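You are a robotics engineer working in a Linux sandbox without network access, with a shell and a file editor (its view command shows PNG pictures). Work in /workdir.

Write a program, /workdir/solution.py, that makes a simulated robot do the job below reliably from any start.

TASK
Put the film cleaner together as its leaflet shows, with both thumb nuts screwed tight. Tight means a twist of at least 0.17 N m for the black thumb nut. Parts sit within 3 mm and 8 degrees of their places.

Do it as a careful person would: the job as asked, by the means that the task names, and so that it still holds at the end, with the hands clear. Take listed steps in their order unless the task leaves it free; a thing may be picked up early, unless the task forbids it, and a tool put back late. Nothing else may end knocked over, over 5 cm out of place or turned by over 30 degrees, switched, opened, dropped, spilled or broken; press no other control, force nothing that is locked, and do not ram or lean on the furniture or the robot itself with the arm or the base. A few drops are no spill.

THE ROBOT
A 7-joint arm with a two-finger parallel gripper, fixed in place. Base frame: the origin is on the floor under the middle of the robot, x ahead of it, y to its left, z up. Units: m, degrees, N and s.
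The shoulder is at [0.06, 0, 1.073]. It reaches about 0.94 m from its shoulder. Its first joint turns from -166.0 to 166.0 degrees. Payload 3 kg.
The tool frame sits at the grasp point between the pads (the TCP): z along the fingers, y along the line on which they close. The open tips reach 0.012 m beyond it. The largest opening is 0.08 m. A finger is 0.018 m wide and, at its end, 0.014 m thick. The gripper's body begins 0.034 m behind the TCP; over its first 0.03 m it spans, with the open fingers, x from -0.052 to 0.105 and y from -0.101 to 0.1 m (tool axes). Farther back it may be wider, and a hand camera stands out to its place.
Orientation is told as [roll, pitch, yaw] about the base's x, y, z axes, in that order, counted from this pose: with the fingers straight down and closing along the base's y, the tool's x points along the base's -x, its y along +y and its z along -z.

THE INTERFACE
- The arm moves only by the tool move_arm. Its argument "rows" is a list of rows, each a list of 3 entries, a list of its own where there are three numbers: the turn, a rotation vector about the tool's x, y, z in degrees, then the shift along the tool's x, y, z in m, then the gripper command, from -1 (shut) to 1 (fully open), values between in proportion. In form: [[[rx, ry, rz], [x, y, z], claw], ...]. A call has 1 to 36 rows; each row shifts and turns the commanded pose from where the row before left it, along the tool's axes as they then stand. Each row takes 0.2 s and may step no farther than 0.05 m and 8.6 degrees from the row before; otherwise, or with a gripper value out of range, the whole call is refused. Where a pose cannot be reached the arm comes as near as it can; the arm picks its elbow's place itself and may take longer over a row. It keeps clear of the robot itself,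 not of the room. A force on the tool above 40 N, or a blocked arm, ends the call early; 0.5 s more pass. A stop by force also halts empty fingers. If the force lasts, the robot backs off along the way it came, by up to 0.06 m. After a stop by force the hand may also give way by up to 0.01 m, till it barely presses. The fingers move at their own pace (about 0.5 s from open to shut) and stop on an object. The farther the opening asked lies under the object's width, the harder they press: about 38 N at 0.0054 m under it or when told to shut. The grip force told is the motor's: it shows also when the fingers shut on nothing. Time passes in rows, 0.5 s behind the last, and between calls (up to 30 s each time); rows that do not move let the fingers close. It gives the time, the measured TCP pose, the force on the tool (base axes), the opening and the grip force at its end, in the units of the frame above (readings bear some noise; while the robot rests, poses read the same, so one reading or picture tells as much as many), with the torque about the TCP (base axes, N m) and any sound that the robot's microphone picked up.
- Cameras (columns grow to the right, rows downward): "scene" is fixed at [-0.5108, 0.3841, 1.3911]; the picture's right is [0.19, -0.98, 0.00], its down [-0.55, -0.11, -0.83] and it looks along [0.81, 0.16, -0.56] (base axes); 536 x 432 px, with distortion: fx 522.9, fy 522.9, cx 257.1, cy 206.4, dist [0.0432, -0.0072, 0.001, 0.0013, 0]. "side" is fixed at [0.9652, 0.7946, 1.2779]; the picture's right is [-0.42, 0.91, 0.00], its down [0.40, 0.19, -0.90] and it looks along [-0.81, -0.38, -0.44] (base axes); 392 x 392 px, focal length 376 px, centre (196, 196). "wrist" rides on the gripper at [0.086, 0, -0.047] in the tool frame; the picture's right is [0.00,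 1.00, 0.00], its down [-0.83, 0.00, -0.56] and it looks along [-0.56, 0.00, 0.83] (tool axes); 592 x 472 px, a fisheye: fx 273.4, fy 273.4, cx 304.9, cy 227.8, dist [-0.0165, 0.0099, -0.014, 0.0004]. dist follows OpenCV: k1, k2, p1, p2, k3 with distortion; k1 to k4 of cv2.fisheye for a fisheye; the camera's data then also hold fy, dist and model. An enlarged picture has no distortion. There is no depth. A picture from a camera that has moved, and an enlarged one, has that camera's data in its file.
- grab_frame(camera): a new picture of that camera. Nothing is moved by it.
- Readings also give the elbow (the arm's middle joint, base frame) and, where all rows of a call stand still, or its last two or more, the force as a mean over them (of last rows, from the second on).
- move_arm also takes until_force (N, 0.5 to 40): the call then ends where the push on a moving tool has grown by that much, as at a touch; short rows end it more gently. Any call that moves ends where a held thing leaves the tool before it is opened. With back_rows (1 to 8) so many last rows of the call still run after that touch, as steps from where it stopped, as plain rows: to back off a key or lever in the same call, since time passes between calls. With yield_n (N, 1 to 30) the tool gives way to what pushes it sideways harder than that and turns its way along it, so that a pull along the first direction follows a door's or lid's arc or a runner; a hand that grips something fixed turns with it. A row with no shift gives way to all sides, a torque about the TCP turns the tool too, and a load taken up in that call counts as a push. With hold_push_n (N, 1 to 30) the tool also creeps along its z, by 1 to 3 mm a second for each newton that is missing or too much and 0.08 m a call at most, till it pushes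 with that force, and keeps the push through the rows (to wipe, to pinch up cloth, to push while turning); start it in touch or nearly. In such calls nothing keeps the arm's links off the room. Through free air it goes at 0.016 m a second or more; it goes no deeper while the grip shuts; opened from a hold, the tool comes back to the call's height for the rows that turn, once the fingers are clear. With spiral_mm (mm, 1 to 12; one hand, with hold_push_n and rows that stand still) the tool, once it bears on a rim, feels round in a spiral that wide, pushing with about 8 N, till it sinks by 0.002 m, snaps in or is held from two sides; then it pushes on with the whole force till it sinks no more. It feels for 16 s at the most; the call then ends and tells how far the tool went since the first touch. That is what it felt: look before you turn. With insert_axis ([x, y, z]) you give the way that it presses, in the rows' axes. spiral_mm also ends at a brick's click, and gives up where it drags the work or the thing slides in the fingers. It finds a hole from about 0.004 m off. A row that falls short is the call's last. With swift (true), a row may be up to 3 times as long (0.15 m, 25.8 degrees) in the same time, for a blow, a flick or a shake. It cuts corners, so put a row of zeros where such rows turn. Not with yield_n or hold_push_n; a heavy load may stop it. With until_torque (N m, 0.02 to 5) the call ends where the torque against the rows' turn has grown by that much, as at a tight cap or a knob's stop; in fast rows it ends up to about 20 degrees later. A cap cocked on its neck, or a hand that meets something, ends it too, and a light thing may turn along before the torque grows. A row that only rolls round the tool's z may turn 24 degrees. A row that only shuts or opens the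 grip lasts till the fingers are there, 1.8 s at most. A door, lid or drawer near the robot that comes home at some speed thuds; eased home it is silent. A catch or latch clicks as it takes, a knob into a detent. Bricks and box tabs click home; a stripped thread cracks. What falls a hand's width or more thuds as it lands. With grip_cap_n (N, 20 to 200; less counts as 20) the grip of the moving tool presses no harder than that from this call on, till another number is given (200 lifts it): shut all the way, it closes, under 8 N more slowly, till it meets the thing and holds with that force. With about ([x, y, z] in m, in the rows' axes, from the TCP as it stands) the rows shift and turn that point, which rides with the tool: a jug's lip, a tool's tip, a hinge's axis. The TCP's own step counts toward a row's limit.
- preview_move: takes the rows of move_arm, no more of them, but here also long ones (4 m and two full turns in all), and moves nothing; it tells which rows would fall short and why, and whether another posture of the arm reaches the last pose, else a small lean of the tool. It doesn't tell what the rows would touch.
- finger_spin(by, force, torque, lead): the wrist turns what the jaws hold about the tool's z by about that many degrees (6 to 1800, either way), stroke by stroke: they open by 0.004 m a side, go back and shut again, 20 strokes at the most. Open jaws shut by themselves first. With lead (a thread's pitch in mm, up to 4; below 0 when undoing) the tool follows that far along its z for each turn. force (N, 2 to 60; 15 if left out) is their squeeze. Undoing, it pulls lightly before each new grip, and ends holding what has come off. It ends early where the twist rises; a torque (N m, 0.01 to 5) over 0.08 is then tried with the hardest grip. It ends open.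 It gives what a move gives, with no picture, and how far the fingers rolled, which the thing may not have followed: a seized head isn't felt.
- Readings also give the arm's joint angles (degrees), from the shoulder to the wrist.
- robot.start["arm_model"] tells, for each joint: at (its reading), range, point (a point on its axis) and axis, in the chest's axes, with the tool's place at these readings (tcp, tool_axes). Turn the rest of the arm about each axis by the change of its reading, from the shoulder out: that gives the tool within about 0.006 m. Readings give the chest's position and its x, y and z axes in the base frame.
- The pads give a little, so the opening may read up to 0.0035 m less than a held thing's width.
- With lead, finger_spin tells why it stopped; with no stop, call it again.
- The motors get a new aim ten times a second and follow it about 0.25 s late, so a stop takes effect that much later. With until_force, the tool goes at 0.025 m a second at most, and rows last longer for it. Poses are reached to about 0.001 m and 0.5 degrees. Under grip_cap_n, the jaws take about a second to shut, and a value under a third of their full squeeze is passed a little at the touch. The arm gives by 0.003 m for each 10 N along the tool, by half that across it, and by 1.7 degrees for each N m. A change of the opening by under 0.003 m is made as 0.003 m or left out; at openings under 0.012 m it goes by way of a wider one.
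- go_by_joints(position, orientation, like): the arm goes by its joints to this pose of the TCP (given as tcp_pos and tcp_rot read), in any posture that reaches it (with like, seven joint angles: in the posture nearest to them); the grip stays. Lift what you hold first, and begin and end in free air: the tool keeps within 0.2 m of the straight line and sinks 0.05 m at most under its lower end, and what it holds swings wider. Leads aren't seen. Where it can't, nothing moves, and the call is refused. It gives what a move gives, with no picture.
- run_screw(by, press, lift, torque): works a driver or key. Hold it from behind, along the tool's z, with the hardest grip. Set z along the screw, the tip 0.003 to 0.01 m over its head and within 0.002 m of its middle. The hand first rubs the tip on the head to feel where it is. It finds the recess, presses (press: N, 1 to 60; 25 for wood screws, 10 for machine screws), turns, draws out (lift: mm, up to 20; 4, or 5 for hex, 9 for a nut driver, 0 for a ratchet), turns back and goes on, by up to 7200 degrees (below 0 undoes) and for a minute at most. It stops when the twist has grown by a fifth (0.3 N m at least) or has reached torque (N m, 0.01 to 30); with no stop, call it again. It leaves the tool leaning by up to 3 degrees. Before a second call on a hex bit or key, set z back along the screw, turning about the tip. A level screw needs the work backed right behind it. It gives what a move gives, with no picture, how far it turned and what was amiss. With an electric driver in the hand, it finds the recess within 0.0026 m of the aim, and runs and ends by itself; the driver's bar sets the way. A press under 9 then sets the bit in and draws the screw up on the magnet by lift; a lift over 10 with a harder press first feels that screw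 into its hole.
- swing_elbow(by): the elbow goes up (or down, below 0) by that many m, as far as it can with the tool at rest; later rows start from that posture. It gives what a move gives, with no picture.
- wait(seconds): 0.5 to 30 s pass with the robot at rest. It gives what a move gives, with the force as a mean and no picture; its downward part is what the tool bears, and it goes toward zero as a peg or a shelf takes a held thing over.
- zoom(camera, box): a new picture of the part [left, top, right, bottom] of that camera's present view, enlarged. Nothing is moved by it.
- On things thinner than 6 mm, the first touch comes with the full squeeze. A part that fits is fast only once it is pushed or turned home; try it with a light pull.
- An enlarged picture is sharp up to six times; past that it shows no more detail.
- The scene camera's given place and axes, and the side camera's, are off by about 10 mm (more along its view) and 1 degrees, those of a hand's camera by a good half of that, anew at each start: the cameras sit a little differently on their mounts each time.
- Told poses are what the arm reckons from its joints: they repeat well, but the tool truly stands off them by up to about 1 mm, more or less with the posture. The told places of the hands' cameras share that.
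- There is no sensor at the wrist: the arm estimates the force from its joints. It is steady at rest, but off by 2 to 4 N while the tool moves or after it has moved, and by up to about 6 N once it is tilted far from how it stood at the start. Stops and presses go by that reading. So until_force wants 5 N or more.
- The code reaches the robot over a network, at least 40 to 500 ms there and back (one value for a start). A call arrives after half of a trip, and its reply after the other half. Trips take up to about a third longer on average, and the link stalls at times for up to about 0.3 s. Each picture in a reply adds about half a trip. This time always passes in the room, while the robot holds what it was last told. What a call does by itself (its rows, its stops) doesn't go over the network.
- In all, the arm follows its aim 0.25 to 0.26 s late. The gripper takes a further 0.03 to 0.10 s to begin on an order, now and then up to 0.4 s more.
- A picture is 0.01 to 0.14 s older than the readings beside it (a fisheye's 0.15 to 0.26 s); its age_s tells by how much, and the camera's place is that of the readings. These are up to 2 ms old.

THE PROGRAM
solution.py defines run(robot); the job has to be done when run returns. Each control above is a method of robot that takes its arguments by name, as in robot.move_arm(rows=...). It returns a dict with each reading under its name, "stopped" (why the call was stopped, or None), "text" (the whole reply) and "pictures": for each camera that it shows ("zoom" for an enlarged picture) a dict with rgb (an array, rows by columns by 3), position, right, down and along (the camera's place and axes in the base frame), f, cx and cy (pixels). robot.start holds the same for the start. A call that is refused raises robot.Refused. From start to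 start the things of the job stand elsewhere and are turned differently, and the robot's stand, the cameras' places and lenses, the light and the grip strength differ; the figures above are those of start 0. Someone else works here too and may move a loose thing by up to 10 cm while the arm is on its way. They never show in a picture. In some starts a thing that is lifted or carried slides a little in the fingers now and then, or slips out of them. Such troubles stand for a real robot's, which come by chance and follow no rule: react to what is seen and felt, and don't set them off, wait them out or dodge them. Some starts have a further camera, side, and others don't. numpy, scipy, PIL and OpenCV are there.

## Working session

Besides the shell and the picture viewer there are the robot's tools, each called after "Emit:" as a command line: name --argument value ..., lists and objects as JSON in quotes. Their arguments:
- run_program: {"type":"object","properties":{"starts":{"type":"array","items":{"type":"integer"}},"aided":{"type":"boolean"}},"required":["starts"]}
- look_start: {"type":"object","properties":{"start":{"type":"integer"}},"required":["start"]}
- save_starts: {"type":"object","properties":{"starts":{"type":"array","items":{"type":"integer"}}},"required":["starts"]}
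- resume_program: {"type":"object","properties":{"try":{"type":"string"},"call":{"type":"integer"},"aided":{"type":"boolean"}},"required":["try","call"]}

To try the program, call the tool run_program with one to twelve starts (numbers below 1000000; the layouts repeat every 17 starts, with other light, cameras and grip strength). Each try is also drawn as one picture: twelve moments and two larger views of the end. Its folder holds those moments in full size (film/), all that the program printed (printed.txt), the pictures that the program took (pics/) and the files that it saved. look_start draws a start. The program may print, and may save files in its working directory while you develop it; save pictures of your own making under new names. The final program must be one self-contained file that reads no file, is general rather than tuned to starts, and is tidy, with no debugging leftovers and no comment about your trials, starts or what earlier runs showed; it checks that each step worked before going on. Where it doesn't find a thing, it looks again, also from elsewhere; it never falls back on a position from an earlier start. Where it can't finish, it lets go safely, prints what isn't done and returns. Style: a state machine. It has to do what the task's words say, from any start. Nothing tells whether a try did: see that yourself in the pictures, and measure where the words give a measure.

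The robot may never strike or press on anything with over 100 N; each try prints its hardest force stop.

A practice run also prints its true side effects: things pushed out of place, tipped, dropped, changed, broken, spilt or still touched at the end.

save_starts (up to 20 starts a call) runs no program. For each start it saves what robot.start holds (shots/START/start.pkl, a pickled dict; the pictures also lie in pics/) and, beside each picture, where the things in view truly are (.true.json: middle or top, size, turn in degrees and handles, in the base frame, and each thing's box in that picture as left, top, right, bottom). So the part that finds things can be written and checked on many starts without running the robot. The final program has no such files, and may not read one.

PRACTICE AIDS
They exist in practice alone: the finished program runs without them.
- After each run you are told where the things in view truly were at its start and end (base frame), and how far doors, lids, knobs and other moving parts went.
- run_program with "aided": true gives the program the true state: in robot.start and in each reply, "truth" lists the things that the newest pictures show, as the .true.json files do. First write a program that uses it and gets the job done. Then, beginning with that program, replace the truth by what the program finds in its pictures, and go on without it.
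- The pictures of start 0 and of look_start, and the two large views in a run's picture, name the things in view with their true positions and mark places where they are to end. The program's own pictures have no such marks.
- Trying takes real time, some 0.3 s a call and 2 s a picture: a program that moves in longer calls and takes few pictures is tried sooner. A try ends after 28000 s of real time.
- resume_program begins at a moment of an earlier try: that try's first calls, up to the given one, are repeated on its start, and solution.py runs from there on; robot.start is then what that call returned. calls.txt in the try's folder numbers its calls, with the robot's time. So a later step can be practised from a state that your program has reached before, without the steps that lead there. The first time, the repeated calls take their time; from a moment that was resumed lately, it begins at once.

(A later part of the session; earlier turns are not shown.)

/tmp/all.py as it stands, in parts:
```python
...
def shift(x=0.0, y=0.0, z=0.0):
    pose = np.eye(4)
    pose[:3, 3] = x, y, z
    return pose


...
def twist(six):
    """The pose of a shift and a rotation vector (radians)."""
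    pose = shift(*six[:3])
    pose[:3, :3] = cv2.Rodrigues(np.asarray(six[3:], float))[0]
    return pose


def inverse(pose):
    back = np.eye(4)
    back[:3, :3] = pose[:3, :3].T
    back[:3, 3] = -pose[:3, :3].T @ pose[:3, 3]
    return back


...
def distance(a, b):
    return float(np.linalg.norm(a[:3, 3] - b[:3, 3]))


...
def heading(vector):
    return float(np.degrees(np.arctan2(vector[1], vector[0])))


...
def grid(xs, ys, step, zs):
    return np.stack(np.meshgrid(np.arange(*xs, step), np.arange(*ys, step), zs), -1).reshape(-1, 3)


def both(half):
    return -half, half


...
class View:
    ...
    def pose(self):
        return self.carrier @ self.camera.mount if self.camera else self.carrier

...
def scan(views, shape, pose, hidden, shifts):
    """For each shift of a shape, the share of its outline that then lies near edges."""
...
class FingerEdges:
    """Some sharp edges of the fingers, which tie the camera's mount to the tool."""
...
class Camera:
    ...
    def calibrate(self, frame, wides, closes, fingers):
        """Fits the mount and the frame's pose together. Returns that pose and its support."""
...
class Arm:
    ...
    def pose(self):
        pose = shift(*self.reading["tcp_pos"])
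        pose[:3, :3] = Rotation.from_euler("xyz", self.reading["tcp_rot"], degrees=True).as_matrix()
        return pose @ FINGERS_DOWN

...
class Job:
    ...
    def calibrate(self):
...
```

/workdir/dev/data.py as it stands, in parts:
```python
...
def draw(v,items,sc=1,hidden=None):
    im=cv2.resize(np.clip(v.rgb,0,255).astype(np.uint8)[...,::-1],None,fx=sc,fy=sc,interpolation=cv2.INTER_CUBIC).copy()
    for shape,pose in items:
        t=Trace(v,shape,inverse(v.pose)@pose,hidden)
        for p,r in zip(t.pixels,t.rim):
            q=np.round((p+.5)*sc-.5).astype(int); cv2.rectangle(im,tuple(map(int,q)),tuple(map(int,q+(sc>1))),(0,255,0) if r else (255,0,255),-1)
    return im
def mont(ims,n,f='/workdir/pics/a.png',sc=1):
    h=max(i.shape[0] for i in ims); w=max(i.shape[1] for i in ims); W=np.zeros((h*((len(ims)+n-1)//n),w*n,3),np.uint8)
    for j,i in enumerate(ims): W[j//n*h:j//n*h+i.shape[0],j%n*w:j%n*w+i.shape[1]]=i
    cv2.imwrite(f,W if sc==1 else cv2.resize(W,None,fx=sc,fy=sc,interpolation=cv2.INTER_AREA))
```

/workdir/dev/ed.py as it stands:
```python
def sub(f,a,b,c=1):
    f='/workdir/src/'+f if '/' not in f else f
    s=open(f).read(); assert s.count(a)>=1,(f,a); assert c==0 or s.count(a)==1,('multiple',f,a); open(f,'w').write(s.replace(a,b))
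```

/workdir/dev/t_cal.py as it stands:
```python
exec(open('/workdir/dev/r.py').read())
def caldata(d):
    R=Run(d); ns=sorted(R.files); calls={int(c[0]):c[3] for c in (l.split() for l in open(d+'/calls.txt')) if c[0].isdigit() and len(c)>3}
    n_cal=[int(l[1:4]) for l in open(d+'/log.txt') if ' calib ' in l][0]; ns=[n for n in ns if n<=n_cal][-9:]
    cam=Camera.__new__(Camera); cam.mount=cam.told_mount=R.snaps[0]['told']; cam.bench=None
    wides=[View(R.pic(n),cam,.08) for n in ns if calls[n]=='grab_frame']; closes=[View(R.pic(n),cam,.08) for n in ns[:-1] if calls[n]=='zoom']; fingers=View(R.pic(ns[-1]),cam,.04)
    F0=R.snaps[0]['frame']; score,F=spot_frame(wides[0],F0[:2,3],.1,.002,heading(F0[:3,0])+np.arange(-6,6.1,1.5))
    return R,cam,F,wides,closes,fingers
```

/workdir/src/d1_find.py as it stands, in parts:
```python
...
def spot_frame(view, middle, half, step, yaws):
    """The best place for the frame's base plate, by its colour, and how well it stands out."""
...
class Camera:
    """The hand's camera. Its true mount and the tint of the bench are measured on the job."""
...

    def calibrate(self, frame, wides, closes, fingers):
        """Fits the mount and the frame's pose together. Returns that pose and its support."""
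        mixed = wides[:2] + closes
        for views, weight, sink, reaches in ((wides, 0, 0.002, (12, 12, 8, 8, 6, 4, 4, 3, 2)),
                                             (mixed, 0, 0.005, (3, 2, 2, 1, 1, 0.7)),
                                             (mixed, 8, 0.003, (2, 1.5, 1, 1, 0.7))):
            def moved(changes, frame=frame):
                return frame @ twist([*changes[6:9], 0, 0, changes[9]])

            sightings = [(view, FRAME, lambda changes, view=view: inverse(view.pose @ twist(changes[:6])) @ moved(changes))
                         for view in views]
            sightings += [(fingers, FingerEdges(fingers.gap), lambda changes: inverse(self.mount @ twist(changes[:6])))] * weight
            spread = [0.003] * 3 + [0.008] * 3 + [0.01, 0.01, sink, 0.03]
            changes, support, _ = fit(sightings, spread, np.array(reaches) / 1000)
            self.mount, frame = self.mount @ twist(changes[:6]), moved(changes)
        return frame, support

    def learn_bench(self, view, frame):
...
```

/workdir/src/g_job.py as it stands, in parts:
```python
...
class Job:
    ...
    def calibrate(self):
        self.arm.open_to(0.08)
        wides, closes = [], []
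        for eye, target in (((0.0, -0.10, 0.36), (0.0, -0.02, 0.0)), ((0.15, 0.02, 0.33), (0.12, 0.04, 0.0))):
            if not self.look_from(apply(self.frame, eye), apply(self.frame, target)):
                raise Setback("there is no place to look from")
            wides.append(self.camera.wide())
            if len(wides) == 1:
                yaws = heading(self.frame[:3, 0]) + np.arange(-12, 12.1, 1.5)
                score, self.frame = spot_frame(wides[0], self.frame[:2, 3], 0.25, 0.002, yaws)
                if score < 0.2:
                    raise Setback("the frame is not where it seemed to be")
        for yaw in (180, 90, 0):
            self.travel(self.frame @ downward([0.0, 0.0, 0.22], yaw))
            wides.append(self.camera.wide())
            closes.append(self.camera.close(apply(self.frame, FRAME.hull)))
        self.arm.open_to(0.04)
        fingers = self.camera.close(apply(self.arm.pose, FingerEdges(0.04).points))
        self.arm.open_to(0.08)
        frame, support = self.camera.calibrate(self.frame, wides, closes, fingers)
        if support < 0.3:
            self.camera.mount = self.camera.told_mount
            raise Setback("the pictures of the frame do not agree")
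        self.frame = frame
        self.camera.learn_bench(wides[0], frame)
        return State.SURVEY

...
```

```bash
cd /workdir && cat dev/hook.py dev/r.py dev/l.sh dev/ed.py dev/t_job.py dev/t_rand.py
```

```text
# development wrapper: logs states, fits and truth; exec'd by solution.py
import glob,pickle,time,os,json
for _f in sorted(glob.glob('/workdir/src/*.py')): exec(compile(open(_f).read(),_f,'exec'))
np.set_printoptions(precision=1,suppress=True,linewidth=200,floatmode='fixed')
NAME={'white adhesive roll':WHITE_ROLL,'blue tacky roll':BLUE_ROLL,'red pressure block':BLOCK,'yellow bridge':BRIDGE,'black thumb nut':NUT}
LOG=open('log.txt','w'); JOB=None; SNAP=[]
def log(*a): print(f'[{Spy.n:3d} {Spy.t:5.0f}]',*a,file=LOG,flush=True)
class Spy:
    n=0; t=0; truth=None
    def __init__(s,r): s._r=r; s.start=r.start; s.Refused=r.Refused
    def __getattr__(s,name):
        def call(**k):
            r=getattr(s._r,name)(**k); Spy.n+=1; Spy.t=r.get('t',Spy.t)
            if r.get('truth'): Spy.truth=r['truth']
            for p in (r.get('pictures') or {}).values(): p['n']=Spy.n
            if r.get('stopped') or r.get('sound') or name=='finger_spin': log('   >',name,{a:b for a,b in k.items() if a!='rows'},r.get('stopped'),r.get('sound'),r.get('fingers rolled',''),'F',r.get('wrist_force'),'gap',r.get('finger_gap'),'tcp',B(np.array(r['tcp_pos'])) if 'tcp_pos' in r else '')
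            return r
        return call
def B(p): return apply(inverse(JOB.frame),p)*1000 if JOB.frame is not None else p
def P(T):
    T=inverse(JOB.frame)@T; return f'{T[:3,3]*1000} yaw {heading(T[:3,0]):.1f} xz {90-slant(T[:3,0]):.1f} tilt {slant(T[:3,2]):.1f}'
def T(T_):
    T_=inverse(JOB.frame)@T_; return f'{T_[:3,3]*1000} z{T_[:3,2]*100} cam {heading(T_[:3,0]):.0f}'
def H(h): return f'{h[:3,3]*1000} rot {np.degrees(Rotation.from_matrix(h[:3,:3]).as_rotvec())}'
def tr(part):
    c=[t for t in Spy.truth or [] if NAME.get(t['name']) is part.kind]
    if not c: return ''
    t=min(c,key=lambda t:np.linalg.norm(np.array(t['centre'])-part.pose[:3,3]))
    return f"ERR {JOB.frame[:3,:3].T@(part.pose[:3,3]-t['centre'])*1000} dyaw {wrapped(heading(part.pose[:3,0])-t['yaw'],30 if part.kind is NUT else 180):.1f} ttilt {t['tilt']}"
_vi=View.__init__
def _v(s,picture,*a,**k): _vi(s,picture,*a,**k); s.n=picture.get('n',0)
View.__init__=_v
def snap(tag,views,parts,**k):
    SNAP.append(dict(tag=tag,n=Spy.n,views=[(v.n,v.gap) for v in views],parts=[(KINDS.index(p.kind),p.pose) for p in parts],frame=JOB.frame,leaflet=JOB.leaflet,
        mount=JOB.camera.mount,told=JOB.camera.told_mount,tint=JOB.camera.bench_tint,seated=len(JOB.seated),loose=[(KINDS.index(p.kind),p.pose) for p in JOB.loose],truth=Spy.truth,**k))
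    pickle.dump(SNAP,open('snap.pkl','wb'))
def wrap(owner,name,after):
    f=owner[name] if isinstance(owner,dict) else getattr(owner,name)
    def g(*a,**k):
        t0=time.process_time(); r=f(*a,**k); after(r,time.process_time()-t0,*a,**k); return r
    owner.__setitem__(name,g) if isinstance(owner,dict) else setattr(owner,name,g)
G=globals()
wrap(G,'spot_frame',lambda r,dt,*a:log(f'  spot {r[0]:.2f}',r[1][:2,3]*1000,round(heading(r[1][:3,0])),f'{dt:.1f}s'))
wrap(G,'find_leaflet',lambda r,dt,*a:log(f'  leaflet {r[1]:.2f}',P(r[0]),f'{dt:.1f}s'))
def _fp(r,dt,views,*a):
    log(f'  found {len(r)} in {len(views)} views {dt:.1f}s:',' | '.join(f'{p.kind.colour} {B(p.pose[:3,3]).round().astype(int)}' for p in r)); snap('survey',views,r)
wrap(G,'find_parts',_fp)
def _fl(r,dt,views,part,*a): log(f'  lie {r.score:.2f} rank {rank_of(r.part)}',P(r.part.pose),tr(r.part),f'{dt:.1f}s'); snap('lie',views,[r.part],guess=part.pose)
wrap(G,'find_lie',_fl)
wrap(Camera,'calibrate',lambda r,dt,s,*a:log(f'  calib {r[1]:.2f}',r[0][:3,3]*1000,f'{heading(r[0][:3,0]):.2f} mount',H(inverse(s.told_mount)@s.mount),'shoulder',apply(inverse(r[0]),s.arm.shoulder)*1000,f'{dt:.1f}s'))
def _al(r,dt,views,shape,guess,*a,**k):
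    if shape is FRAME: log(f'  frame {r[1]:.2f}',H(inverse(guess)@r[0]))
wrap(G,'align',_al)
def _fh(r,dt,view,held,tool,hidden):
    b=held.pose; h=inverse(tool)@r.part.pose; snap('held',[view],[r.part],guess=tool@b,tool=tool)
    log(f'  held {r.score:.2f} moved',(h-b)[:3,3]*1000,'rot',b[:3,:3]@rotation_between(b,h),'gap',JOB.arm.gap,JOB.arm.reading['grip_force'],tr(r.part))
wrap(G,'find_held',_fh)
def _fn(r,dt,views,part,hidden):
    snap('near',views,[r.part],guess=part.pose)
    log(f'  near {r.score:.2f} moved',JOB.frame[:3,:3].T@(r.part.pose-part.pose)[:3,3]*1000,f'{angle_between(r.part.pose,part.pose):.1f}',tr(r.part))
wrap(G,'find_near',_fn)
def _os(r,dt,s,views,step,before): log(f'  seat {step.kind.colour} {r[0].score:.2f} off',r[1]*1000,f'askew {r[2]:.1f}',tr(r[0].part)); snap('seat',views,[r[0].part])
wrap(Job,'off_seat',_os)
wrap(Job,'lower',lambda r,dt,s,goal,f:log(f'  lowered, {r*1000:.1f} above; err',s.frame[:3,:3].T@(s.arm.pose-goal)[:3,3]*1000,rotation_between(goal,s.arm.pose),'F',s.frame[:3,:3].T@s.arm.force,T(goal)))
def state(name):
    f=getattr(Job,name)
    def g(s):
        log(name.upper(),len(s.seated)); t0=time.process_time()
        try: r=f(s)
        except Exception as e: log('  !!',repr(e)); raise
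        if name=='plan' and r is State.APPROACH:
            t=s.task; log(f'  task {t.part.kind.colour} seats={t.seats} cost {t.cost:.1f} play {(t.grasp.gap-t.grasp.width)*1000:.0f} w {t.grasp.width*1000:.0f} hold',t.grasp.hold[:3,3]*1000,'tool',T(t.part.pose@t.grasp.hold),'' if t.shove is None else f'SHOVE {s.frame[:3,:3].T@t.shove*1000}',f'{time.process_time()-t0:.1f}s')
        return r
    setattr(Job,name,g)
for _s in State:
    if _s is not State.END: state(_s.name.lower())
def run(robot):
    global JOB
    JOB=Job(Spy(robot)); JOB.run(); log('END cpu',round(time.process_time()))

_fc=Job.final_check
def _final(s):
    f=G['filled']; vals=[]
    G['filled']=lambda *a:(vals.append(f(*a)),vals[-1])[1]
    try: return _fc(s)
    finally: G['filled']=f; log('  final',np.array(vals)*10)
Job.final_check=_final
# offline access to a run: snaps with their views
exec(open('/workdir/dev/data.py').read())
import json,os
np.set_printoptions(precision=1,suppress=True,linewidth=200,floatmode='fixed')
NAME={'white adhesive roll':WHITE_ROLL,'blue tacky roll':BLUE_ROLL,'red pressure block':BLOCK,'yellow bridge':BRIDGE,'black thumb nut':NUT}
class Run:
    def __init__(s,name):
        s.dir=sorted(glob.glob(f'/workdir/runs/{name}*'))[0] if not name.startswith('/') else name
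        s.snaps=pickle.load(open(s.dir+'/snap.pkl','rb'))
        calls=[l.split() for l in open(s.dir+'/calls.txt')]
        ns=[int(c[0]) for c in calls if c[0].isdigit() and len(c)>3 and c[3] in('zoom','grab_frame')]
        fs=[f for f in sorted(glob.glob(s.dir+'/pics/*.png'),key=lambda f:int(os.path.basename(f).split('_')[0])) if not os.path.basename(f).startswith('000')]
        s.files=dict(zip(ns,fs))
    def pic(s,n):
        f=s.files[n]; p=json.load(open(f[:-4]+'.json')); p['rgb']=cv2.imread(f)[...,::-1].copy(); return p
    def snap(s,n,tag=None):
        e=[e for e in s.snaps if e['n']==n and tag in(None,e['tag'])][0]; return Snap(s,e)
    def all(s,tag): return (Snap(s,e) for e in s.snaps if e['tag']==tag)
class Snap:
    def __init__(s,run,e):
        s.__dict__.update(e); s.run=run; s.told_mount=e['told']; s.bench_tint=e['tint']
        s.bench=apply(s.frame,grid((-0.18,0.40),(-0.20,0.20),0.005,[0.0]))
        s.views=[View(run.pic(n),s,g) for n,g in e['views']]
        s.parts=[Part(KINDS[k],p) for k,p in e['parts']]; s.loose=[Part(KINDS[k],p) for k,p in e['loose']]
        s.seated=[Part(st.kind,s.frame@st.pose) for st in STEPS[:e['seated']]]
    def fixtures(s): return [(sh,s.frame) for sh in (FRAME,FITTINGS,NEIGHBOURS)]+[(LEAFLET,s.leaflet)]
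    def hidden(s,near=None): return hider(s.fixtures()+bodies(s.seated+[p for p in s.loose if near is None or distance(p.pose,near)>.014]))
def colourmap(v):
    im=np.zeros(v.rgb.shape,np.float32)
    for c,k in dict(blue=(255,80,0),red=(0,0,255),yellow=(0,220,255),white=(255,255,255),black=(0,200,0)).items(): im+=v.member(c)[...,None]*k
    return np.clip(im,0,255).astype(np.uint8)
#!/bin/bash
# compact log: l.sh RUNDIR [pattern]
sed -e 's/the force on the tool changed by as much as was asked.*tool got/TOUCH/; s/; the commanded pose is now the measured one//; s/np.float64//g; s/{.by.*lead.: 1.0}//; s/the twist at the wrist rose to the torque asked for/TWIST/; s/ None//g; s/  */ /g' $1/log.txt | grep -v '\] [A-Z_]* [0-9]$' | grep -E "${2:-.}" | cut -c1-${3:-170}
def sub(f,a,b,c=1):
    f='/workdir/src/'+f if '/' not in f else f
    s=open(f).read(); assert s.count(a)>=1,(f,a); assert c==0 or s.count(a)==1,('multiple',f,a); open(f,'w').write(s.replace(a,b))
# offline Job built from a snap
exec(open('/workdir/dev/r.py').read())
def job(s,start):
    class Rb: pass
    Rb.start=pickle.load(open(f'/workdir/shots/{start}/start.pkl','rb'))
    j=Job(Rb); j.frame,j.leaflet,j.seated=s.frame,s.leaflet,list(s.seated)
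    j.loose=[settled(p,s.frame[2,3]) for p in s.parts]
    j.loose=[Part(p.kind,upright([*p.pose[:2,3],s.frame[2,3]+(.012 if p.kind is BLOCK else .0075)],heading(p.pose[:3,0]))) if p.kind in SMALL else p for p in j.loose]
    j.examined=list(j.loose); return j
def show(j,t):
    F=inverse(j.frame); T=F@t.part.pose@t.grasp.hold
    return f'{t.part.kind.colour} {apply(F,t.part.pose[:3,3])*1000} seats={t.seats} cost {t.cost:.1f} hold {t.grasp.hold[:3,3]*1000} tool {T[:3,3]*1000} z{T[:3,2]*100} cam {heading(T[:3,0]):.0f}'+(f' SHOVE {F[:3,:3]@t.shove*1000}' if t.shove is not None else '')
# random drops: can the planner (ideal execution) get the part seated?
exec(open('/workdir/dev/t_job.py').read()); _d=dict(globals()); exec(open('/workdir/dev/w.py').read(),_d)
np.set_printoptions(precision=0,suppress=True,linewidth=200,floatmode='fixed')
def case(seed):
    rng=np.random.default_rng(seed); i=int(rng.choice([k for k in range(17) if k!=12]))
    F,parts,leaf=_d['world'](i); parts=[Part(KINDS[_d['KINDS'].index(p.kind)],p.pose) for p in parts]
    class Rb: start=load(i)['start']
    j=Job(Rb); F=F.copy(); F[2,3]=.74; j.frame,j.leaflet=F,leaf@shift(y=-.002); j.leaflet[2,3]=.74
    n=int(rng.integers(9))
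    for st in STEPS[:n]:
        c=sorted([p for p in parts if p.kind is st.kind],key=lambda p:-p.pose[2,3]); parts=[p for p in parts if p is not c[0]]; j.seated.append(Part(st.kind,F@st.pose))
    k=STEPS[n].kind; c=[p for p in parts if p.kind is k]; parts=[p for p in parts if p.kind is not k]; old=c[0]
    parts=[p for p in parts if p.pose[2,3]<.74+p.kind.shape.high[2]+.002 or p.kind in SMALL]
    j.loose=parts; sp=j.space()
    while True:
        xy=apply(F,[rng.uniform(-.17,.2),rng.uniform(-.13,.18),0])[:2] if rng.random()<.6 else old.pose[:2,3]+rng.normal(0,.03,2)
        rest=k.rests[rng.integers(len(k.rests)) if k is not NUT else rng.integers(4)].pose
        T=upright([*xy,0],rng.uniform(0,360) if rng.random()<.6 else heading(F[:3,0])+rng.normal(0,8))@rest; T[2,3]=.74-apply(T,k.shape.corners)[:,2].min()
        b=apply(inverse(F),T[:3,3])
        if k in SMALL and abs(b[0])<.098 and abs(b[1])<.032: T[2,3]+=.0101
        if b[1]>-.18 and sp.room(k.shape,raised(T,.001))>0.0002 and sp.relief[sp.cells(T[:3,3])]<T[2,3] and FRAME.depth(apply(inverse(F),T[None,:3,3]))[0]>0 and LEAFLET.depth(apply(inverse(j.leaflet),T[None,:3,3]))[0]>0: break
    j.loose=parts+[Part(k,T)]
    return j,i,n,T
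def drop(p):
    if p.kind not in SMALL: return p.pose
    up=max((r.pose[2,:3] for r in p.kind.rests),key=lambda u:u@p.pose[2,:3]); w=p.pose[:3,:3]@up
    T=shift(*p.pose[:3,3])@turn(unit(np.cross(w,Z)),slant(w))@shift(*-p.pose[:3,3])@p.pose
    return raised(T,.74-apply(T,p.kind.shape.corners)[:,2].min()) if p.pose[2,3]<.756 else T
def shoved(t):
    v=t.shove-.004*unit(t.shove); P=t.part.pose
    if t.part.kind in SMALL or abs(unit(v)@P[:3,0])>.5: return shift(*v)@P
    x=(t.grasp.hold@shift(z=.01))[0,3]; h=t.part.kind.shape.solids[0].corners[:,0].max()
    if abs(x)<.4*h: return shift(*v)@P
    spot=apply(P,[.8*h*np.sign(x),0,0]); pv=apply(P,[-.5*h*np.sign(x),0,0])
    return upright(pv,heading(spot+v-pv)-heading(spot-pv))@shift(*-pv)@P
def play(seed,verbose=False):
    j,i,n,T=case(seed); hist=[]; t0=time.time(); T=inverse(j.frame)@T; ok=False
    for _ in range(7):
        j.examined=list(j.loose)
        try: j.plan()
        except Setback: break
        t=j.task
        if verbose: print(show(j,t))
        if t.seats: ok=True; break
        j.loose=[p for p in j.loose if p is not t.part]
        if t.shove is not None: new=shoved(t); hist.append('shove'+t.part.kind.colour[:3])
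        else: new=j.space().staging(t.part.kind,t.grasp.hold,t.grasp.width,j.step if t.part.kind is j.step.kind else None).pose; hist.append('move'+t.part.kind.colour[:3])
        new=drop(Part(t.part.kind,new)); j.loose.append(Part(t.part.kind,new))
        if verbose: print('   ->',rank_of(Part(t.part.kind,new)),apply(inverse(j.frame),new[:3,3])*1000,new[2,:3]*100,(inverse(j.frame)@new)[:3,2]*100)
    print('ok  ' if ok else 'FAIL',seed,'L',i,'step',n,STEPS[n].kind.colour,T[:3,3]*1000,f'yaw {heading(T[:3,0]):.0f} tilt {slant(T[:3,2]):.0f}',hist,f'{time.time()-t0:.0f}s',flush=True)
if __name__=='__main__' and len(sys.argv)>1:
    for a in sys.argv[1:]:
        for seed in (range(*map(int,a.split(':'))) if ':' in a else [int(a)]): play(seed,':' not in a)
```

```bash
cd /workdir && cat dev/data.py && head -30 runs/019_start10/log.txt | cut -c1-200 && ls runs/ | tr '\n' ' '
```

```text
import pickle,glob,sys,time
for _f in sorted(glob.glob('/workdir/src/*.py')): exec(compile(open(_f).read(),_f,'exec'))
np.set_printoptions(precision=4,suppress=True,linewidth=170)
def load(i):
    f=glob.glob(f'/workdir/runs/00[78]_start{i}/data.pkl')
    return pickle.load(open(f[0],'rb')) if f else None
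def campose(p):
    T=np.eye(4); T[:3]=np.c_[p['right'],p['down'],p['along'],p['position']]; T[:3,:3]=Rotation.from_matrix(T[:3,:3]).as_matrix(); return T
def toolpose(r):
    T=shift(*r['tcp_pos']); T[:3,:3]=Rotation.from_euler('xyz',r['tcp_rot'],degrees=True).as_matrix(); return T@FINGERS_DOWN
def draw(v,items,sc=1,hidden=None):
    im=cv2.resize(np.clip(v.rgb,0,255).astype(np.uint8)[...,::-1],None,fx=sc,fy=sc,interpolation=cv2.INTER_CUBIC).copy()
    for shape,pose in items:
        t=Trace(v,shape,inverse(v.pose)@pose,hidden)
        for p,r in zip(t.pixels,t.rim):
            q=np.round((p+.5)*sc-.5).astype(int); cv2.rectangle(im,tuple(map(int,q)),tuple(map(int,q+(sc>1))),(0,255,0) if r else (255,0,255),-1)
    return im
def mont(ims,n,f='/workdir/pics/a.png',sc=1):
    h=max(i.shape[0] for i in ims); w=max(i.shape[1] for i in ims); W=np.zeros((h*((len(ims)+n-1)//n),w*n,3),np.uint8)
    for j,i in enumerate(ims): W[j//n*h:j//n*h+i.shape[0],j%n*w:j%n*w+i.shape[1]]=i
    cv2.imwrite(f,W if sc==1 else cv2.resize(W,None,fx=sc,fy=sc,interpolation=cv2.INTER_AREA))
[  0     0] FIND_FRAME 0
[  3     0]   spot 0.48 [156.0 564.0] 0 0.4s
[  3     0]   spot 0.61 [148.0 556.0] 0 0.4s
[  3     0]   spot 0.47 [124.0 548.0] 0 0.3s
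[  3     0] CALIBRATE 0
[  6     6]   spot 0.59 [150.0 552.0] 0 0.1s
[ 20    22]   calib 0.58 [153.8 557.1 748.2] 0.63 mount [ -0.8   5.3 -11.2] rot [-0.5  0.0 -1.1] shoulder [-100.1 -555.9  324.7] 1.3s
[ 20    22] SURVEY 0
[ 29    36]   leaflet 0.69 [ 40.4 219.5  -0.0] yaw -1.0 xz -0.0 tilt 0.0 1.0s
[ 29    36]   found 9 in 4 views 7.1s: blue [ 218 -146   11] | blue [-51 101  11] | white [-20  15  19] | white [-19   7  36] | yellow [-94 113   4] | red [ 343 -179    7] | red [ 71 183  15] | black 
[ 29    36] PLAN 0
[ 29    36]   task white seats=False cost 6.1 play 16 w 26 hold [-33.3   0.0   2.3] tool [-18.4  39.5  41.8] z[ -0.9 -39.7 -91.8] cam 89  2.5s
[ 29    36] APPROACH 0
[ 33    53]   near 0.25 moved [-2.7  2.9 -0.1] 1.5 ERR [-2.1 -1.5 20.7] dyaw -0.9 ttilt 6
[ 33    53]   !! Setback('the white roll is not where it was')
[ 33    53] RECOVER 0
[ 35    57] SURVEY 0
[ 44    72]   found 9 in 4 views 6.1s: blue [ 218 -147   11] | blue [-49 102  11] | white [181 122  17] | white [-17  12  26] | yellow [-91 111   4] | red [ 343 -179    7] | red [ 73 183  15] | black 
[ 44    72] PLAN 0
[ 44    72]   task white seats=True cost 4.9 play 16 w 26 hold [32.8 -0.2  2.6] tool [-15.6  44.0  31.7] z[ -8.7 -21.5 -97.3] cam 90  3.2s
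[ 44    72] APPROACH 0
[ 48    89]   near 0.68 moved [-6.5  5.6 -0.4] 1.6 ERR [-3.3  6.0 10.8] dyaw -0.4 ttilt 6
[ 50    90]   near 0.43 moved [-5.7  1.7 -0.4] 0.3 ERR [-2.5  2.2 10.8] dyaw 0.1 ttilt 6
[ 50    90] GRIP 0
[ 54    96]   held 0.88 moved [ 5.7 -1.8  1.4] rot [-0.4 -5.9 -1.6] gap 0.0241 40.8 ERR [-1.5  7.5  8.1] dyaw 0.0 ttilt 4
[ 55    99] SEAT 0
[ 56   101]    > move_arm {} stopped in row 4: the held thing left the tool; the commanded pose is now the measured one None  F [0.0, -0.9, -0.6] gap 0.0 tcp [-19.8  45.6 136.2]
[ 56   101]   !! Setback('the arm stopped: stopped in row 4: the held thing left the tool; the commanded pose is now the measured one')
[ 56   101] RECOVER 0
[ 58   104] SURVEY 0
002_start0 003_start0 004_start0 005_start0 006_start0 007_start0 007_start1 007_start2 007_start3 007_start4 007_start5 007_start6 007_start7 007_start8 008_start10 008_start11 008_start12 008_start13 008_start14 008_start15 008_start16 008_start9 009_start0 010_start11 011_start9 012_start9 013_start9 014_start9 015_start1 016_start1 016_start7 017_start7 018_start0 018_start2 018_start3 018_start4 018_start5 018_start6 018_start8 018_start9 019_start10 019_start11 019_start12 019_start13 019_start14 019_start15 019_start16 019_start4 
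```

```bash
cd /workdir && export OMP_NUM_THREADS=1 OPENBLAS_NUM_THREADS=1 && sed -i 's/F0\[:2,3\],.1,.002,heading(F0\[:3,0\])+np.arange(-6,6.1,1.5)/F0[:2,3],.25,.002,heading(F0[:3,0])+np.arange(-12,12.1,1.5)/' dev/t_cal.py && cat > /tmp/t1.py <<'EOF'
exec(open('/workdir/dev/t_cal.py').read())
R,cam,F,wides,closes,fingers=caldata('/workdir/runs/019_start10')
print(F[:3,3]*1000,heading(F[:3,0]))
import inspect
ims=[draw(v,[(FRAME,F)]) for v in wides]
mont(ims)
EOF
grep -n "def draw" -A12 dev/data.py; grep -n "def mont" -A8 dev/data.py
```

```text
11:def draw(v,items,sc=1,hidden=None):
12-    im=cv2.resize(np.clip(v.rgb,0,255).astype(np.uint8)[...,::-1],None,fx=sc,fy=sc,interpolation=cv2.INTER_CUBIC).copy()
13-    for shape,pose in items:
14-        t=Trace(v,shape,inverse(v.pose)@pose,hidden)
15-        for p,r in zip(t.pixels,t.rim):
16-            q=np.round((p+.5)*sc-.5).astype(int); cv2.rectangle(im,tuple(map(int,q)),tuple(map(int,q+(sc>1))),(0,255,0) if r else (255,0,255),-1)
17-    return im
18-def mont(ims,n,f='/workdir/pics/a.png',sc=1):
19-    h=max(i.shape[0] for i in ims); w=max(i.shape[1] for i in ims); W=np.zeros((h*((len(ims)+n-1)//n),w*n,3),np.uint8)
20-    for j,i in enumerate(ims): W[j//n*h:j//n*h+i.shape[0],j%n*w:j%n*w+i.shape[1]]=i
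21-    cv2.imwrite(f,W if sc==1 else cv2.resize(W,None,fx=sc,fy=sc,interpolation=cv2.INTER_AREA))
18:def mont(ims,n,f='/workdir/pics/a.png',sc=1):
19-    h=max(i.shape[0] for i in ims); w=max(i.shape[1] for i in ims); W=np.zeros((h*((len(ims)+n-1)//n),w*n,3),np.uint8)
20-    for j,i in enumerate(ims): W[j//n*h:j//n*h+i.shape[0],j%n*w:j%n*w+i.shape[1]]=i
21-    cv2.imwrite(f,W if sc==1 else cv2.resize(W,None,fx=sc,fy=sc,interpolation=cv2.INTER_AREA))
```

```bash
cd /workdir && export OMP_NUM_THREADS=1 OPENBLAS_NUM_THREADS=1 && cat > /tmp/t1.py <<'EOF'
exec(open('/workdir/dev/t_cal.py').read())
R,cam,F,wides,closes,fingers=caldata('/workdir/runs/019_start10')
print(F[:3,3]*1000,heading(F[:3,0]))
ims=[draw(v,[(FRAME,F)]) for v in wides+closes]
mont(ims,4,sc=.7)
rng=np.random.default_rng(0)
for k in range(14):
    cam.mount=cam.told_mount@twist(np.r_[rng.normal(0,.004,3),0,0,0]*(k>0))
    F1=F@twist(np.r_[rng.normal(0,.006,2),0,0,0,0]*(k>0))
    f,s=cam.calibrate(F1,wides,closes,fingers)
    M=inverse(cam.told_mount)@cam.mount
    print(f'{s:.2f}',f[:3,3]*1000,f'{heading(f[:3,0]):.2f}',M[:3,3]*1000,np.degrees(Rotation.from_matrix(M[:3,:3]).as_rotvec()))
EOF
python3 /tmp/t1.py; grep -h calib runs/01[89]*/log.txt | cut -c1-120
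```

```text
[149.8 553.1 740.0] -0.8730214350041188
0.81 [149.7 561.0 739.7] 0.08 [ 1.0  4.4 -1.8] [-0.3  0.5 -0.4]
0.27 [149.8 546.6 738.4] -0.75 [-0.3  2.0  6.3] [ 0.3 -0.5  0.7]
0.53 [153.9 555.8 741.7] 0.18 [-2.8 -0.2 -3.8] [-0.8  0.1 -0.5]
0.81 [149.7 561.0 739.7] 0.08 [ 1.0  4.4 -1.8] [-0.3  0.5 -0.4]
0.81 [149.7 561.0 739.7] 0.08 [ 1.0  4.4 -1.8] [-0.3  0.5 -0.4]
0.59 [153.7 557.2 745.9] 0.44 [-0.2  3.7 -9.1] [-0.5 -0.1 -0.9]
0.60 [153.6 557.2 746.5] 0.50 [-0.2  4.5 -9.6] [-0.4 -0.1 -1.0]
0.81 [149.7 561.0 739.7] 0.08 [ 1.0  4.4 -1.8] [-0.3  0.5 -0.4]
0.81 [149.7 561.0 739.7] 0.08 [ 1.0  4.4 -1.8] [-0.3  0.5 -0.4]
0.81 [149.7 561.0 739.7] 0.08 [ 1.0  4.4 -1.8] [-0.3  0.5 -0.4]
0.58 [153.8 557.1 746.0] 0.43 [-0.3  3.6 -9.2] [-0.6 -0.1 -0.9]
0.81 [149.7 561.0 739.7] 0.08 [ 1.0  4.4 -1.8] [-0.3  0.5 -0.4]
0.81 [149.7 561.0 739.7] 0.08 [ 1.0  4.4 -1.8] [-0.3  0.5 -0.4]
0.29 [152.0 536.7 737.7] -0.27 [-2.1  1.0  0.6] [-0.1  0.1 -0.1]
[ 20    21]   calib 0.86 [ 98.2 560.6 739.6] 0.21 mount [-1.4 -2.1  1.9] rot [-0.4  0.5  0.5] shoulder [ -40.2 -560.4  3
[ 20    22]   calib 0.87 [ 323.9 -468.3  740.6] -134.99 mount [-0.3 -0.6 10.1] rot [-0.2 -0.5 -0.1] shoulder [-144.7 -51
[ 20    22]   calib 0.85 [ 99.3 459.0 739.8] -0.03 mount [-3.3  1.7  7.2] rot [-0.0 -0.3  0.3] shoulder [ -39.0 -459.0  
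[ 20    22]   calib 0.78 [200.4 458.8 739.4] 0.08 mount [ 1.7 -4.0 -4.4] rot [-0.6 -0.2 -0.3] shoulder [-141.1 -458.6  3
[ 20    24]   calib 0.85 [253.8 538.6 739.8] -44.57 mount [-0.2 -0.3  4.2] rot [ 0.5  0.6 -0.9] shoulder [ 239.8 -519.7 
[ 20    22]   calib 0.82 [ 98.8 611.4 741.2] 0.02 mount [ 0.8  0.4 -5.4] rot [-0.0 -0.0 -0.5] shoulder [ -38.9 -611.5  3
[ 20    22]   calib 0.81 [500.5 218.6 740.5] -44.80 mount [ 6.9  1.4 -9.5] rot [-0.1 -0.1 -0.6] shoulder [-158.7 -465.6 
[ 20    22]   calib 0.83 [324.2 467.0 740.1] -44.98 mount [-1.0 -3.3  6.3] rot [ 0.7  0.0 -0.1] shoulder [ 143.2 -517.0 
[ 20    22]   calib 0.58 [153.8 557.1 748.2] 0.63 mount [ -0.8   5.3 -11.2] rot [-0.5  0.0 -1.1] shoulder [-100.1 -555.9
[ 20    29]   calib 0.81 [ 49.3 460.5 740.1] 0.14 mount [-5.9 -5.4  6.0] rot [ 0.1  1.0 -0.4] shoulder [   9.5 -460.6  3
[ 20    25]   calib 0.87 [ 49.3 608.5 740.3] 0.22 mount [3.6 0.7 5.5] rot [ 0.0 -0.5 -0.8] shoulder [   8.5 -608.7  332.
[ 20    23]   calib 0.88 [466.8 326.4 739.5] -44.83 mount [-2.3 -2.4 -5.9] rot [-0.3  0.1 -0.4] shoulder [ -58.2 -518.2 
[ 20    30]   calib 0.81 [100.5 560.8 739.8] -0.16 mount [-6.9 -2.5 -2.1] rot [-0.1  0.3 -0.3] shoulder [ -38.8 -561.0  
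[ 20    21]   calib 0.79 [ 98.7 560.8 740.4] 0.05 mount [-8.1 -1.1 -0.4] rot [0.2 0.8 0.6] shoulder [ -39.2 -560.7  332.
[ 20    22]   calib 0.84 [101.0 510.6 739.7] 0.09 mount [ 7.4 -0.2  1.0] rot [-0.4 -0.5 -0.4] shoulder [ -41.9 -510.5  3
[ 20    22]   calib 0.77 [200.5 458.9 739.4] -0.03 mount [ 1.9 -4.0 -4.4] rot [-0.6 -0.3 -0.2] shoulder [-140.2 -459.0  
```

View /workdir/pics/a.png

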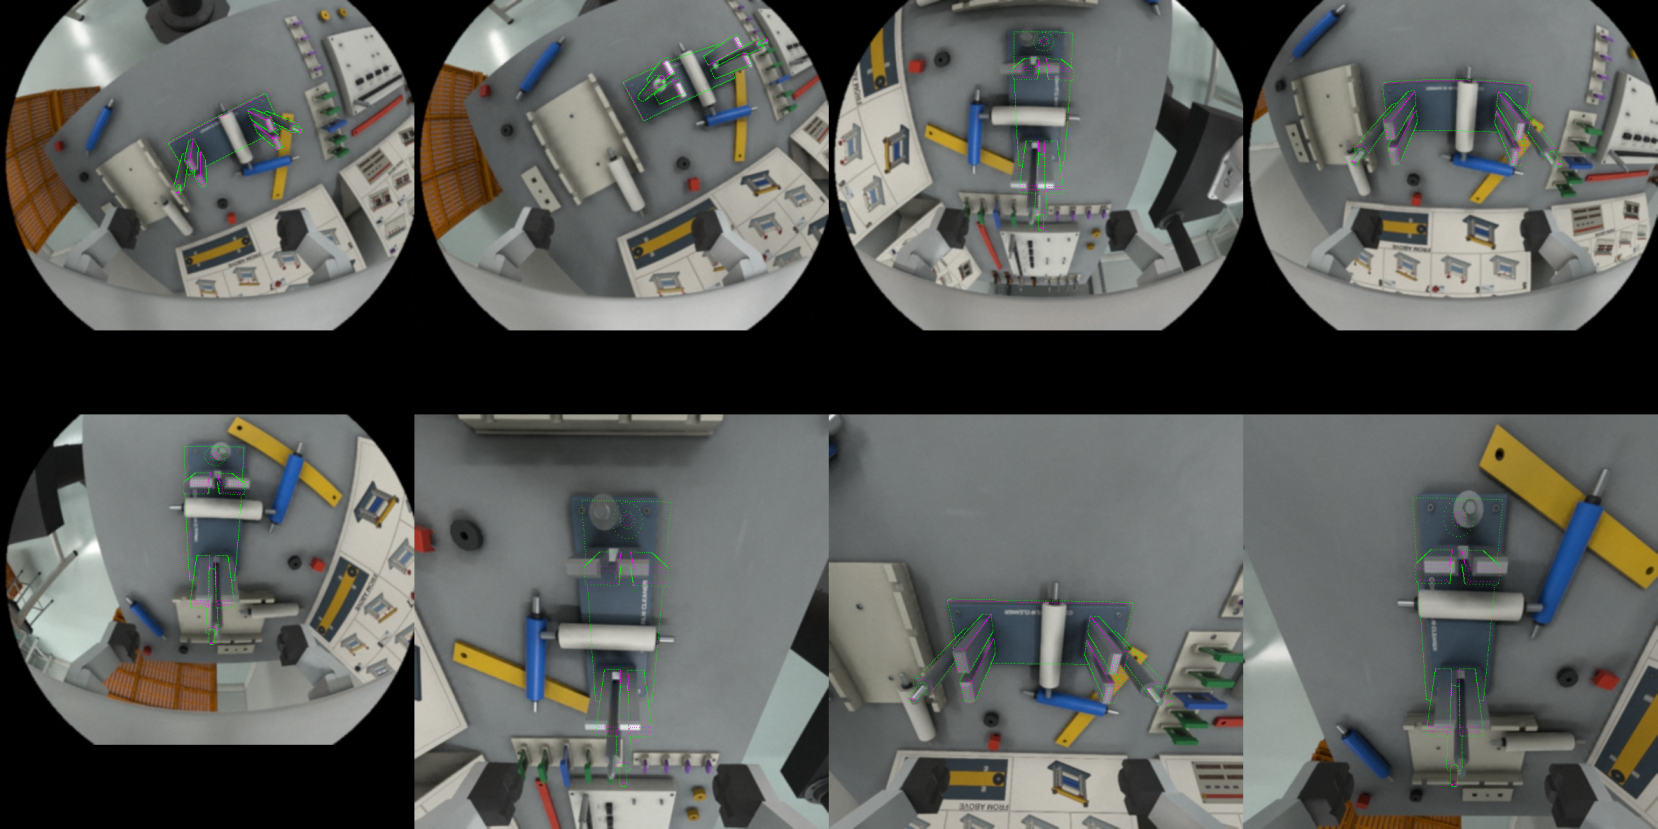

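```bash
cd /workdir && export OMP_NUM_THREADS=1 OPENBLAS_NUM_THREADS=1 && python3 - <<'EOF'
exec(open('/workdir/dev/ed.py').read())
sub('d1_find.py','''    def calibrate(self, frame, wides, closes, fingers):
        """Fits the mount and the frame's pose together. Returns that pose and its support."""
        mixed = wides[:2] + closes
''','''    def calibrate(self, frame, wides, closes, fingers, dice):
        """Fits the mount and the frame's pose from several beginnings. Returns that pose and its support."""
        fits = []
        while len(fits) < 16 and sum(support > 0.7 for support, _, _ in fits) < 2:
            self.mount = self.told_mount @ shift(*dice.normal(0, 0.004, 3) * bool(fits))
            start = frame @ shift(*dice.normal(0, 0.006, 2) * bool(fits))
            fits.append(self.fit_mount(start, wides, closes, fingers))
        support, self.mount, frame = max(fits, key=lambda fitted: fitted[0])
        return frame, support

    def fit_mount(self, frame, wides, closes, fingers):
        """Moves the mount and the frame together till all pictures agree."""
        mixed = wides[:2] + closes
''')
sub('d1_find.py','''            self.mount, frame = self.mount @ twist(changes[:6]), moved(changes)
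        return frame, support
''','''            self.mount, frame = self.mount @ twist(changes[:6]), moved(changes)
        return support, self.mount, frame
''')
sub('g_job.py','''self.camera.calibrate(self.frame, wides, closes, fingers)
        if support < 0.3:''','''self.camera.calibrate(self.frame, wides, closes, fingers, self.dice)
        if support < self.enough + 0.07 or abs(frame[2, 3] - BENCH_HEIGHT) > 0.003 + 0.002 * self.setbacks:''')
EOF
cat > /tmp/t1.py <<'EOF'
exec(open('/workdir/dev/t_cal.py').read())
rng=np.random.default_rng(int(sys.argv[1]))
for d in sorted(glob.glob('/workdir/runs/01[89]*'))[int(sys.argv[1])::2]:
    R,cam,F,wides,closes,fingers=caldata(d)
    Ft,s=cam.calibrate(F,wides,closes,fingers,rng); Mt=cam.mount; out=[]
    for k in range(4):
        cam.told_mount=cam.mount=Mt@twist(np.r_[rng.normal(0,.006,3),np.radians(rng.normal(0,.6,3))])
        _,F1=spot_frame(wides[0],F[:2,3],.25,.002,heading(F[:3,0])+np.arange(-12,12.1,1.5))
        n=[0]; f0=Camera.fit_mount
        def fm(s,*a): n[0]+=1; return f0(s,*a)
        Camera.fit_mount=fm
        f,s2=cam.calibrate(F1,wides,closes,fingers,rng); Camera.fit_mount=f0
        out.append(f'{s2:.2f}/{n[0]}/{distance(f,Ft)*1000:.1f}/{distance(cam.mount,Mt)*1000:.1f}')
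    print(d[-12:],f'{s:.2f}',Ft[:3,3]*1000,*out,flush=True)
EOF
python3 /tmp/t1.py 0 > /tmp/o0 2>&1 & python3 /tmp/t1.py 1 > /tmp/o1 2>&1; wait; cat /tmp/o0 /tmp/o1
```

```text
s/018_start0 0.87 [ 98.2 560.6 739.7] 0.86/2/0.0/0.0 0.86/3/0.0/0.0 0.87/3/0.0/0.0 0.87/13/0.0/0.0
s/018_start3 0.85 [ 99.3 459.0 739.8] 0.85/16/0.0/0.0 0.85/2/0.0/0.0 0.85/2/0.0/0.0 0.85/3/0.0/0.0
s/018_start5 0.85 [253.8 538.6 739.8] 0.85/9/0.0/0.0 0.85/5/0.0/0.0 0.85/2/0.0/0.0 0.85/7/0.0/0.0
s/018_start8 0.81 [500.5 218.6 740.5] 0.81/11/0.0/0.0 0.81/9/0.0/0.1 0.82/3/0.0/0.0 0.82/3/0.0/0.0
/019_start10 0.81 [149.7 561.0 739.7] 0.81/2/0.0/0.0 0.81/16/0.0/0.0 0.81/4/0.0/0.0 0.81/2/0.0/0.0
/019_start12 0.87 [ 49.3 608.5 740.3] 0.87/4/0.0/0.0 0.83/5/0.9/0.4 0.87/2/0.0/0.0 0.54/16/8.2/9.1
/019_start14 0.81 [100.5 560.8 739.9] 0.81/2/0.0/0.0 0.81/4/0.0/0.0 0.81/3/0.0/0.0 0.81/7/0.0/0.0
/019_start16 0.84 [101.0 510.6 739.7] 0.84/2/0.0/0.0 0.84/2/0.0/0.0 0.84/2/0.0/0.0 0.84/2/0.0/0.0
s/018_start2 0.87 [ 323.9 -468.3  740.5] 0.87/4/0.0/0.0 0.87/16/0.0/0.0 0.61/16/17.1/17.3 0.87/2/0.0/0.0
s/018_start4 0.78 [200.4 458.8 739.4] 0.62/16/6.5/7.6 0.78/3/0.0/0.0 0.78/2/0.0/0.0 0.78/4/0.0/0.0
s/018_start6 0.82 [ 98.8 611.4 741.2] 0.82/2/0.0/0.0 0.82/3/0.0/0.0 0.82/3/0.0/0.0 0.82/2/0.0/0.0
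s/018_start9 0.83 [324.2 467.0 740.2] 0.83/6/0.0/0.0 0.83/4/0.0/0.0 0.83/8/0.0/0.0 0.48/16/18.1/18.4
/019_start11 0.81 [ 49.4 460.5 740.0] 0.45/16/20.3/20.6 0.81/3/0.0/0.0 0.81/2/0.0/0.0 0.81/2/0.0/0.0
/019_start13 0.88 [466.8 326.4 739.5] 0.88/2/0.0/0.0 0.88/13/0.0/0.0 0.88/3/0.0/0.0 0.88/4/0.0/0.0
/019_start15 0.79 [ 98.7 560.8 740.4] 0.79/3/0.0/0.0 0.61/16/3.7/5.9 0.79/13/0.0/0.0 0.79/9/0.0/0.0
s/019_start4 0.77 [200.5 458.9 739.4] 0.60/16/6.4/7.4 0.45/16/19.9/20.4 0.77/7/0.0/0.0 0.77/4/0.0/0.0
```

```bash
cd /workdir && export OMP_NUM_THREADS=1 OPENBLAS_NUM_THREADS=1 && cat > /tmp/t1.py <<'EOF'
exec(open('/workdir/dev/t_cal.py').read())
rng=np.random.default_rng(int(sys.argv[1]))
def rough(self,fingers):
    self.mount=self.told_mount
    edges,aside=FingerEdges(fingers.gap),grid(both(0.018),both(0.018),0.0007,[0.0])
    options=[]
    for depth in np.arange(-0.021,0.022,0.0015):
        self.mount=self.told_mount@shift(z=depth)
        scores=scan([fingers],edges,fingers.carrier,None,-aside@fingers.pose[:3,:3].T)
        options.append((scores.max(),self.mount@shift(*aside[scores.argmax()])))
    return sorted(options,key=lambda o:-o[0])
for d in sorted(glob.glob('/workdir/runs/01[89]*'))[int(sys.argv[1])::2]:
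    R,cam,F,wides,closes,fingers=caldata(d)
    Mt=R.snaps[0]['mount']
    if 'start10' in d: cam.calibrate(F,wides,closes,fingers,rng); Mt=cam.mount
    t0=time.time(); o=rough(cam,fingers)
    print(d[-12:],f'{time.time()-t0:.1f}s',*[f'{s:.2f} {(inverse(Mt)@m)[:3,3]*1000}' for s,m in o[:3]],'far', max(s for s,m in o if distance(m,Mt)>.007).round(2),flush=True)
EOF
python3 /tmp/t1.py 0 > /tmp/o0 2>&1 & python3 /tmp/t1.py 1 > /tmp/o1 2>&1; wait; cat /tmp/o0 /tmp/o1
```

```text
s/018_start0 0.2s 0.90 [ 0.2  0.9 -0.4] 0.90 [-0.5  0.2 -1.9] 0.88 [0.2 0.8 1.1] far 0.86
s/018_start3 0.2s 0.88 [-0.7 -0.0 -1.2] 0.87 [-0.7 -0.0  0.3] 0.86 [  6.2  -9.2 -20.8] far 0.86
s/018_start5 0.2s 1.03 [ 1.8 -0.9  0.3] 1.02 [ 1.8 -0.9 -1.2] 1.02 [ 1.8 -0.2  1.8] far 0.93
s/018_start8 0.2s 0.87 [ 1.0  0.2 -1.0] 0.87 [1.0 0.2 0.5] 0.87 [0.3 0.2 2.0] far 0.81
/019_start10 0.2s 0.95 [ 1.3  0.0 -2.7] 0.95 [0.6 0.0 0.3] 0.95 [ 0.6  0.0 -1.2] far 0.88
/019_start12 0.2s 1.00 [0.1 0.2 0.5] 0.99 [ 0.1  0.2 -1.0] 0.98 [ 0.1 -0.5 -2.5] far 0.94
/019_start14 0.2s 1.04 [ 0.8 -0.1 -0.8] 1.02 [0.8 0.6 0.7] 1.02 [ 0.8 -0.1 -2.3] far 0.95
/019_start16 0.2s 1.02 [-0.2  0.4  0.5] 1.02 [-0.2 -0.3 -1.0] 1.01 [-0.2 -0.2 -4.0] far 0.91
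s/018_start2 0.2s 1.00 [-0.2  0.1  0.4] 1.00 [-0.2  0.8  1.9] 0.99 [-2.2  2.8  6.4] far 0.99
s/018_start4 0.2s 0.87 [-0.2  0.7 -1.6] 0.87 [-0.1  0.7 -0.1] 0.87 [ 0.5 -0.0 -3.1] far 0.82
s/018_start6 0.2s 0.99 [ 0.8 -0.2 -0.6] 0.99 [0.8 0.5 2.4] 0.98 [0.8 0.5 0.9] far 0.85
s/018_start9 0.2s 1.03 [ 0.5 -0.6  1.2] 1.03 [ 0.5 -0.7 -0.3] 1.01 [-0.2 -1.4 -1.8] far 0.97
/019_start11 0.2s 0.85 [1.2 0.1 1.5] 0.84 [ 1.9 -0.6 -0.0] 0.84 [ 1.2 -0.6 -1.5] far 0.84
/019_start13 0.2s 1.03 [ 0.4 -0.1 -1.6] 1.02 [ 0.4  0.5 -0.1] 1.01 [ 0.4 -0.1 -3.1] far 0.93
/019_start15 0.2s 0.95 [ 0.6 -0.1  0.4] 0.95 [ 0.6 -0.1 -1.1] 0.95 [ 0.6 -0.1 -2.6] far 0.89
s/019_start4 0.2s 0.88 [-0.3  0.7 -1.6] 0.88 [-0.3  0.7 -0.1] 0.87 [ 0.4 -0.0 -3.1] far 0.83
```

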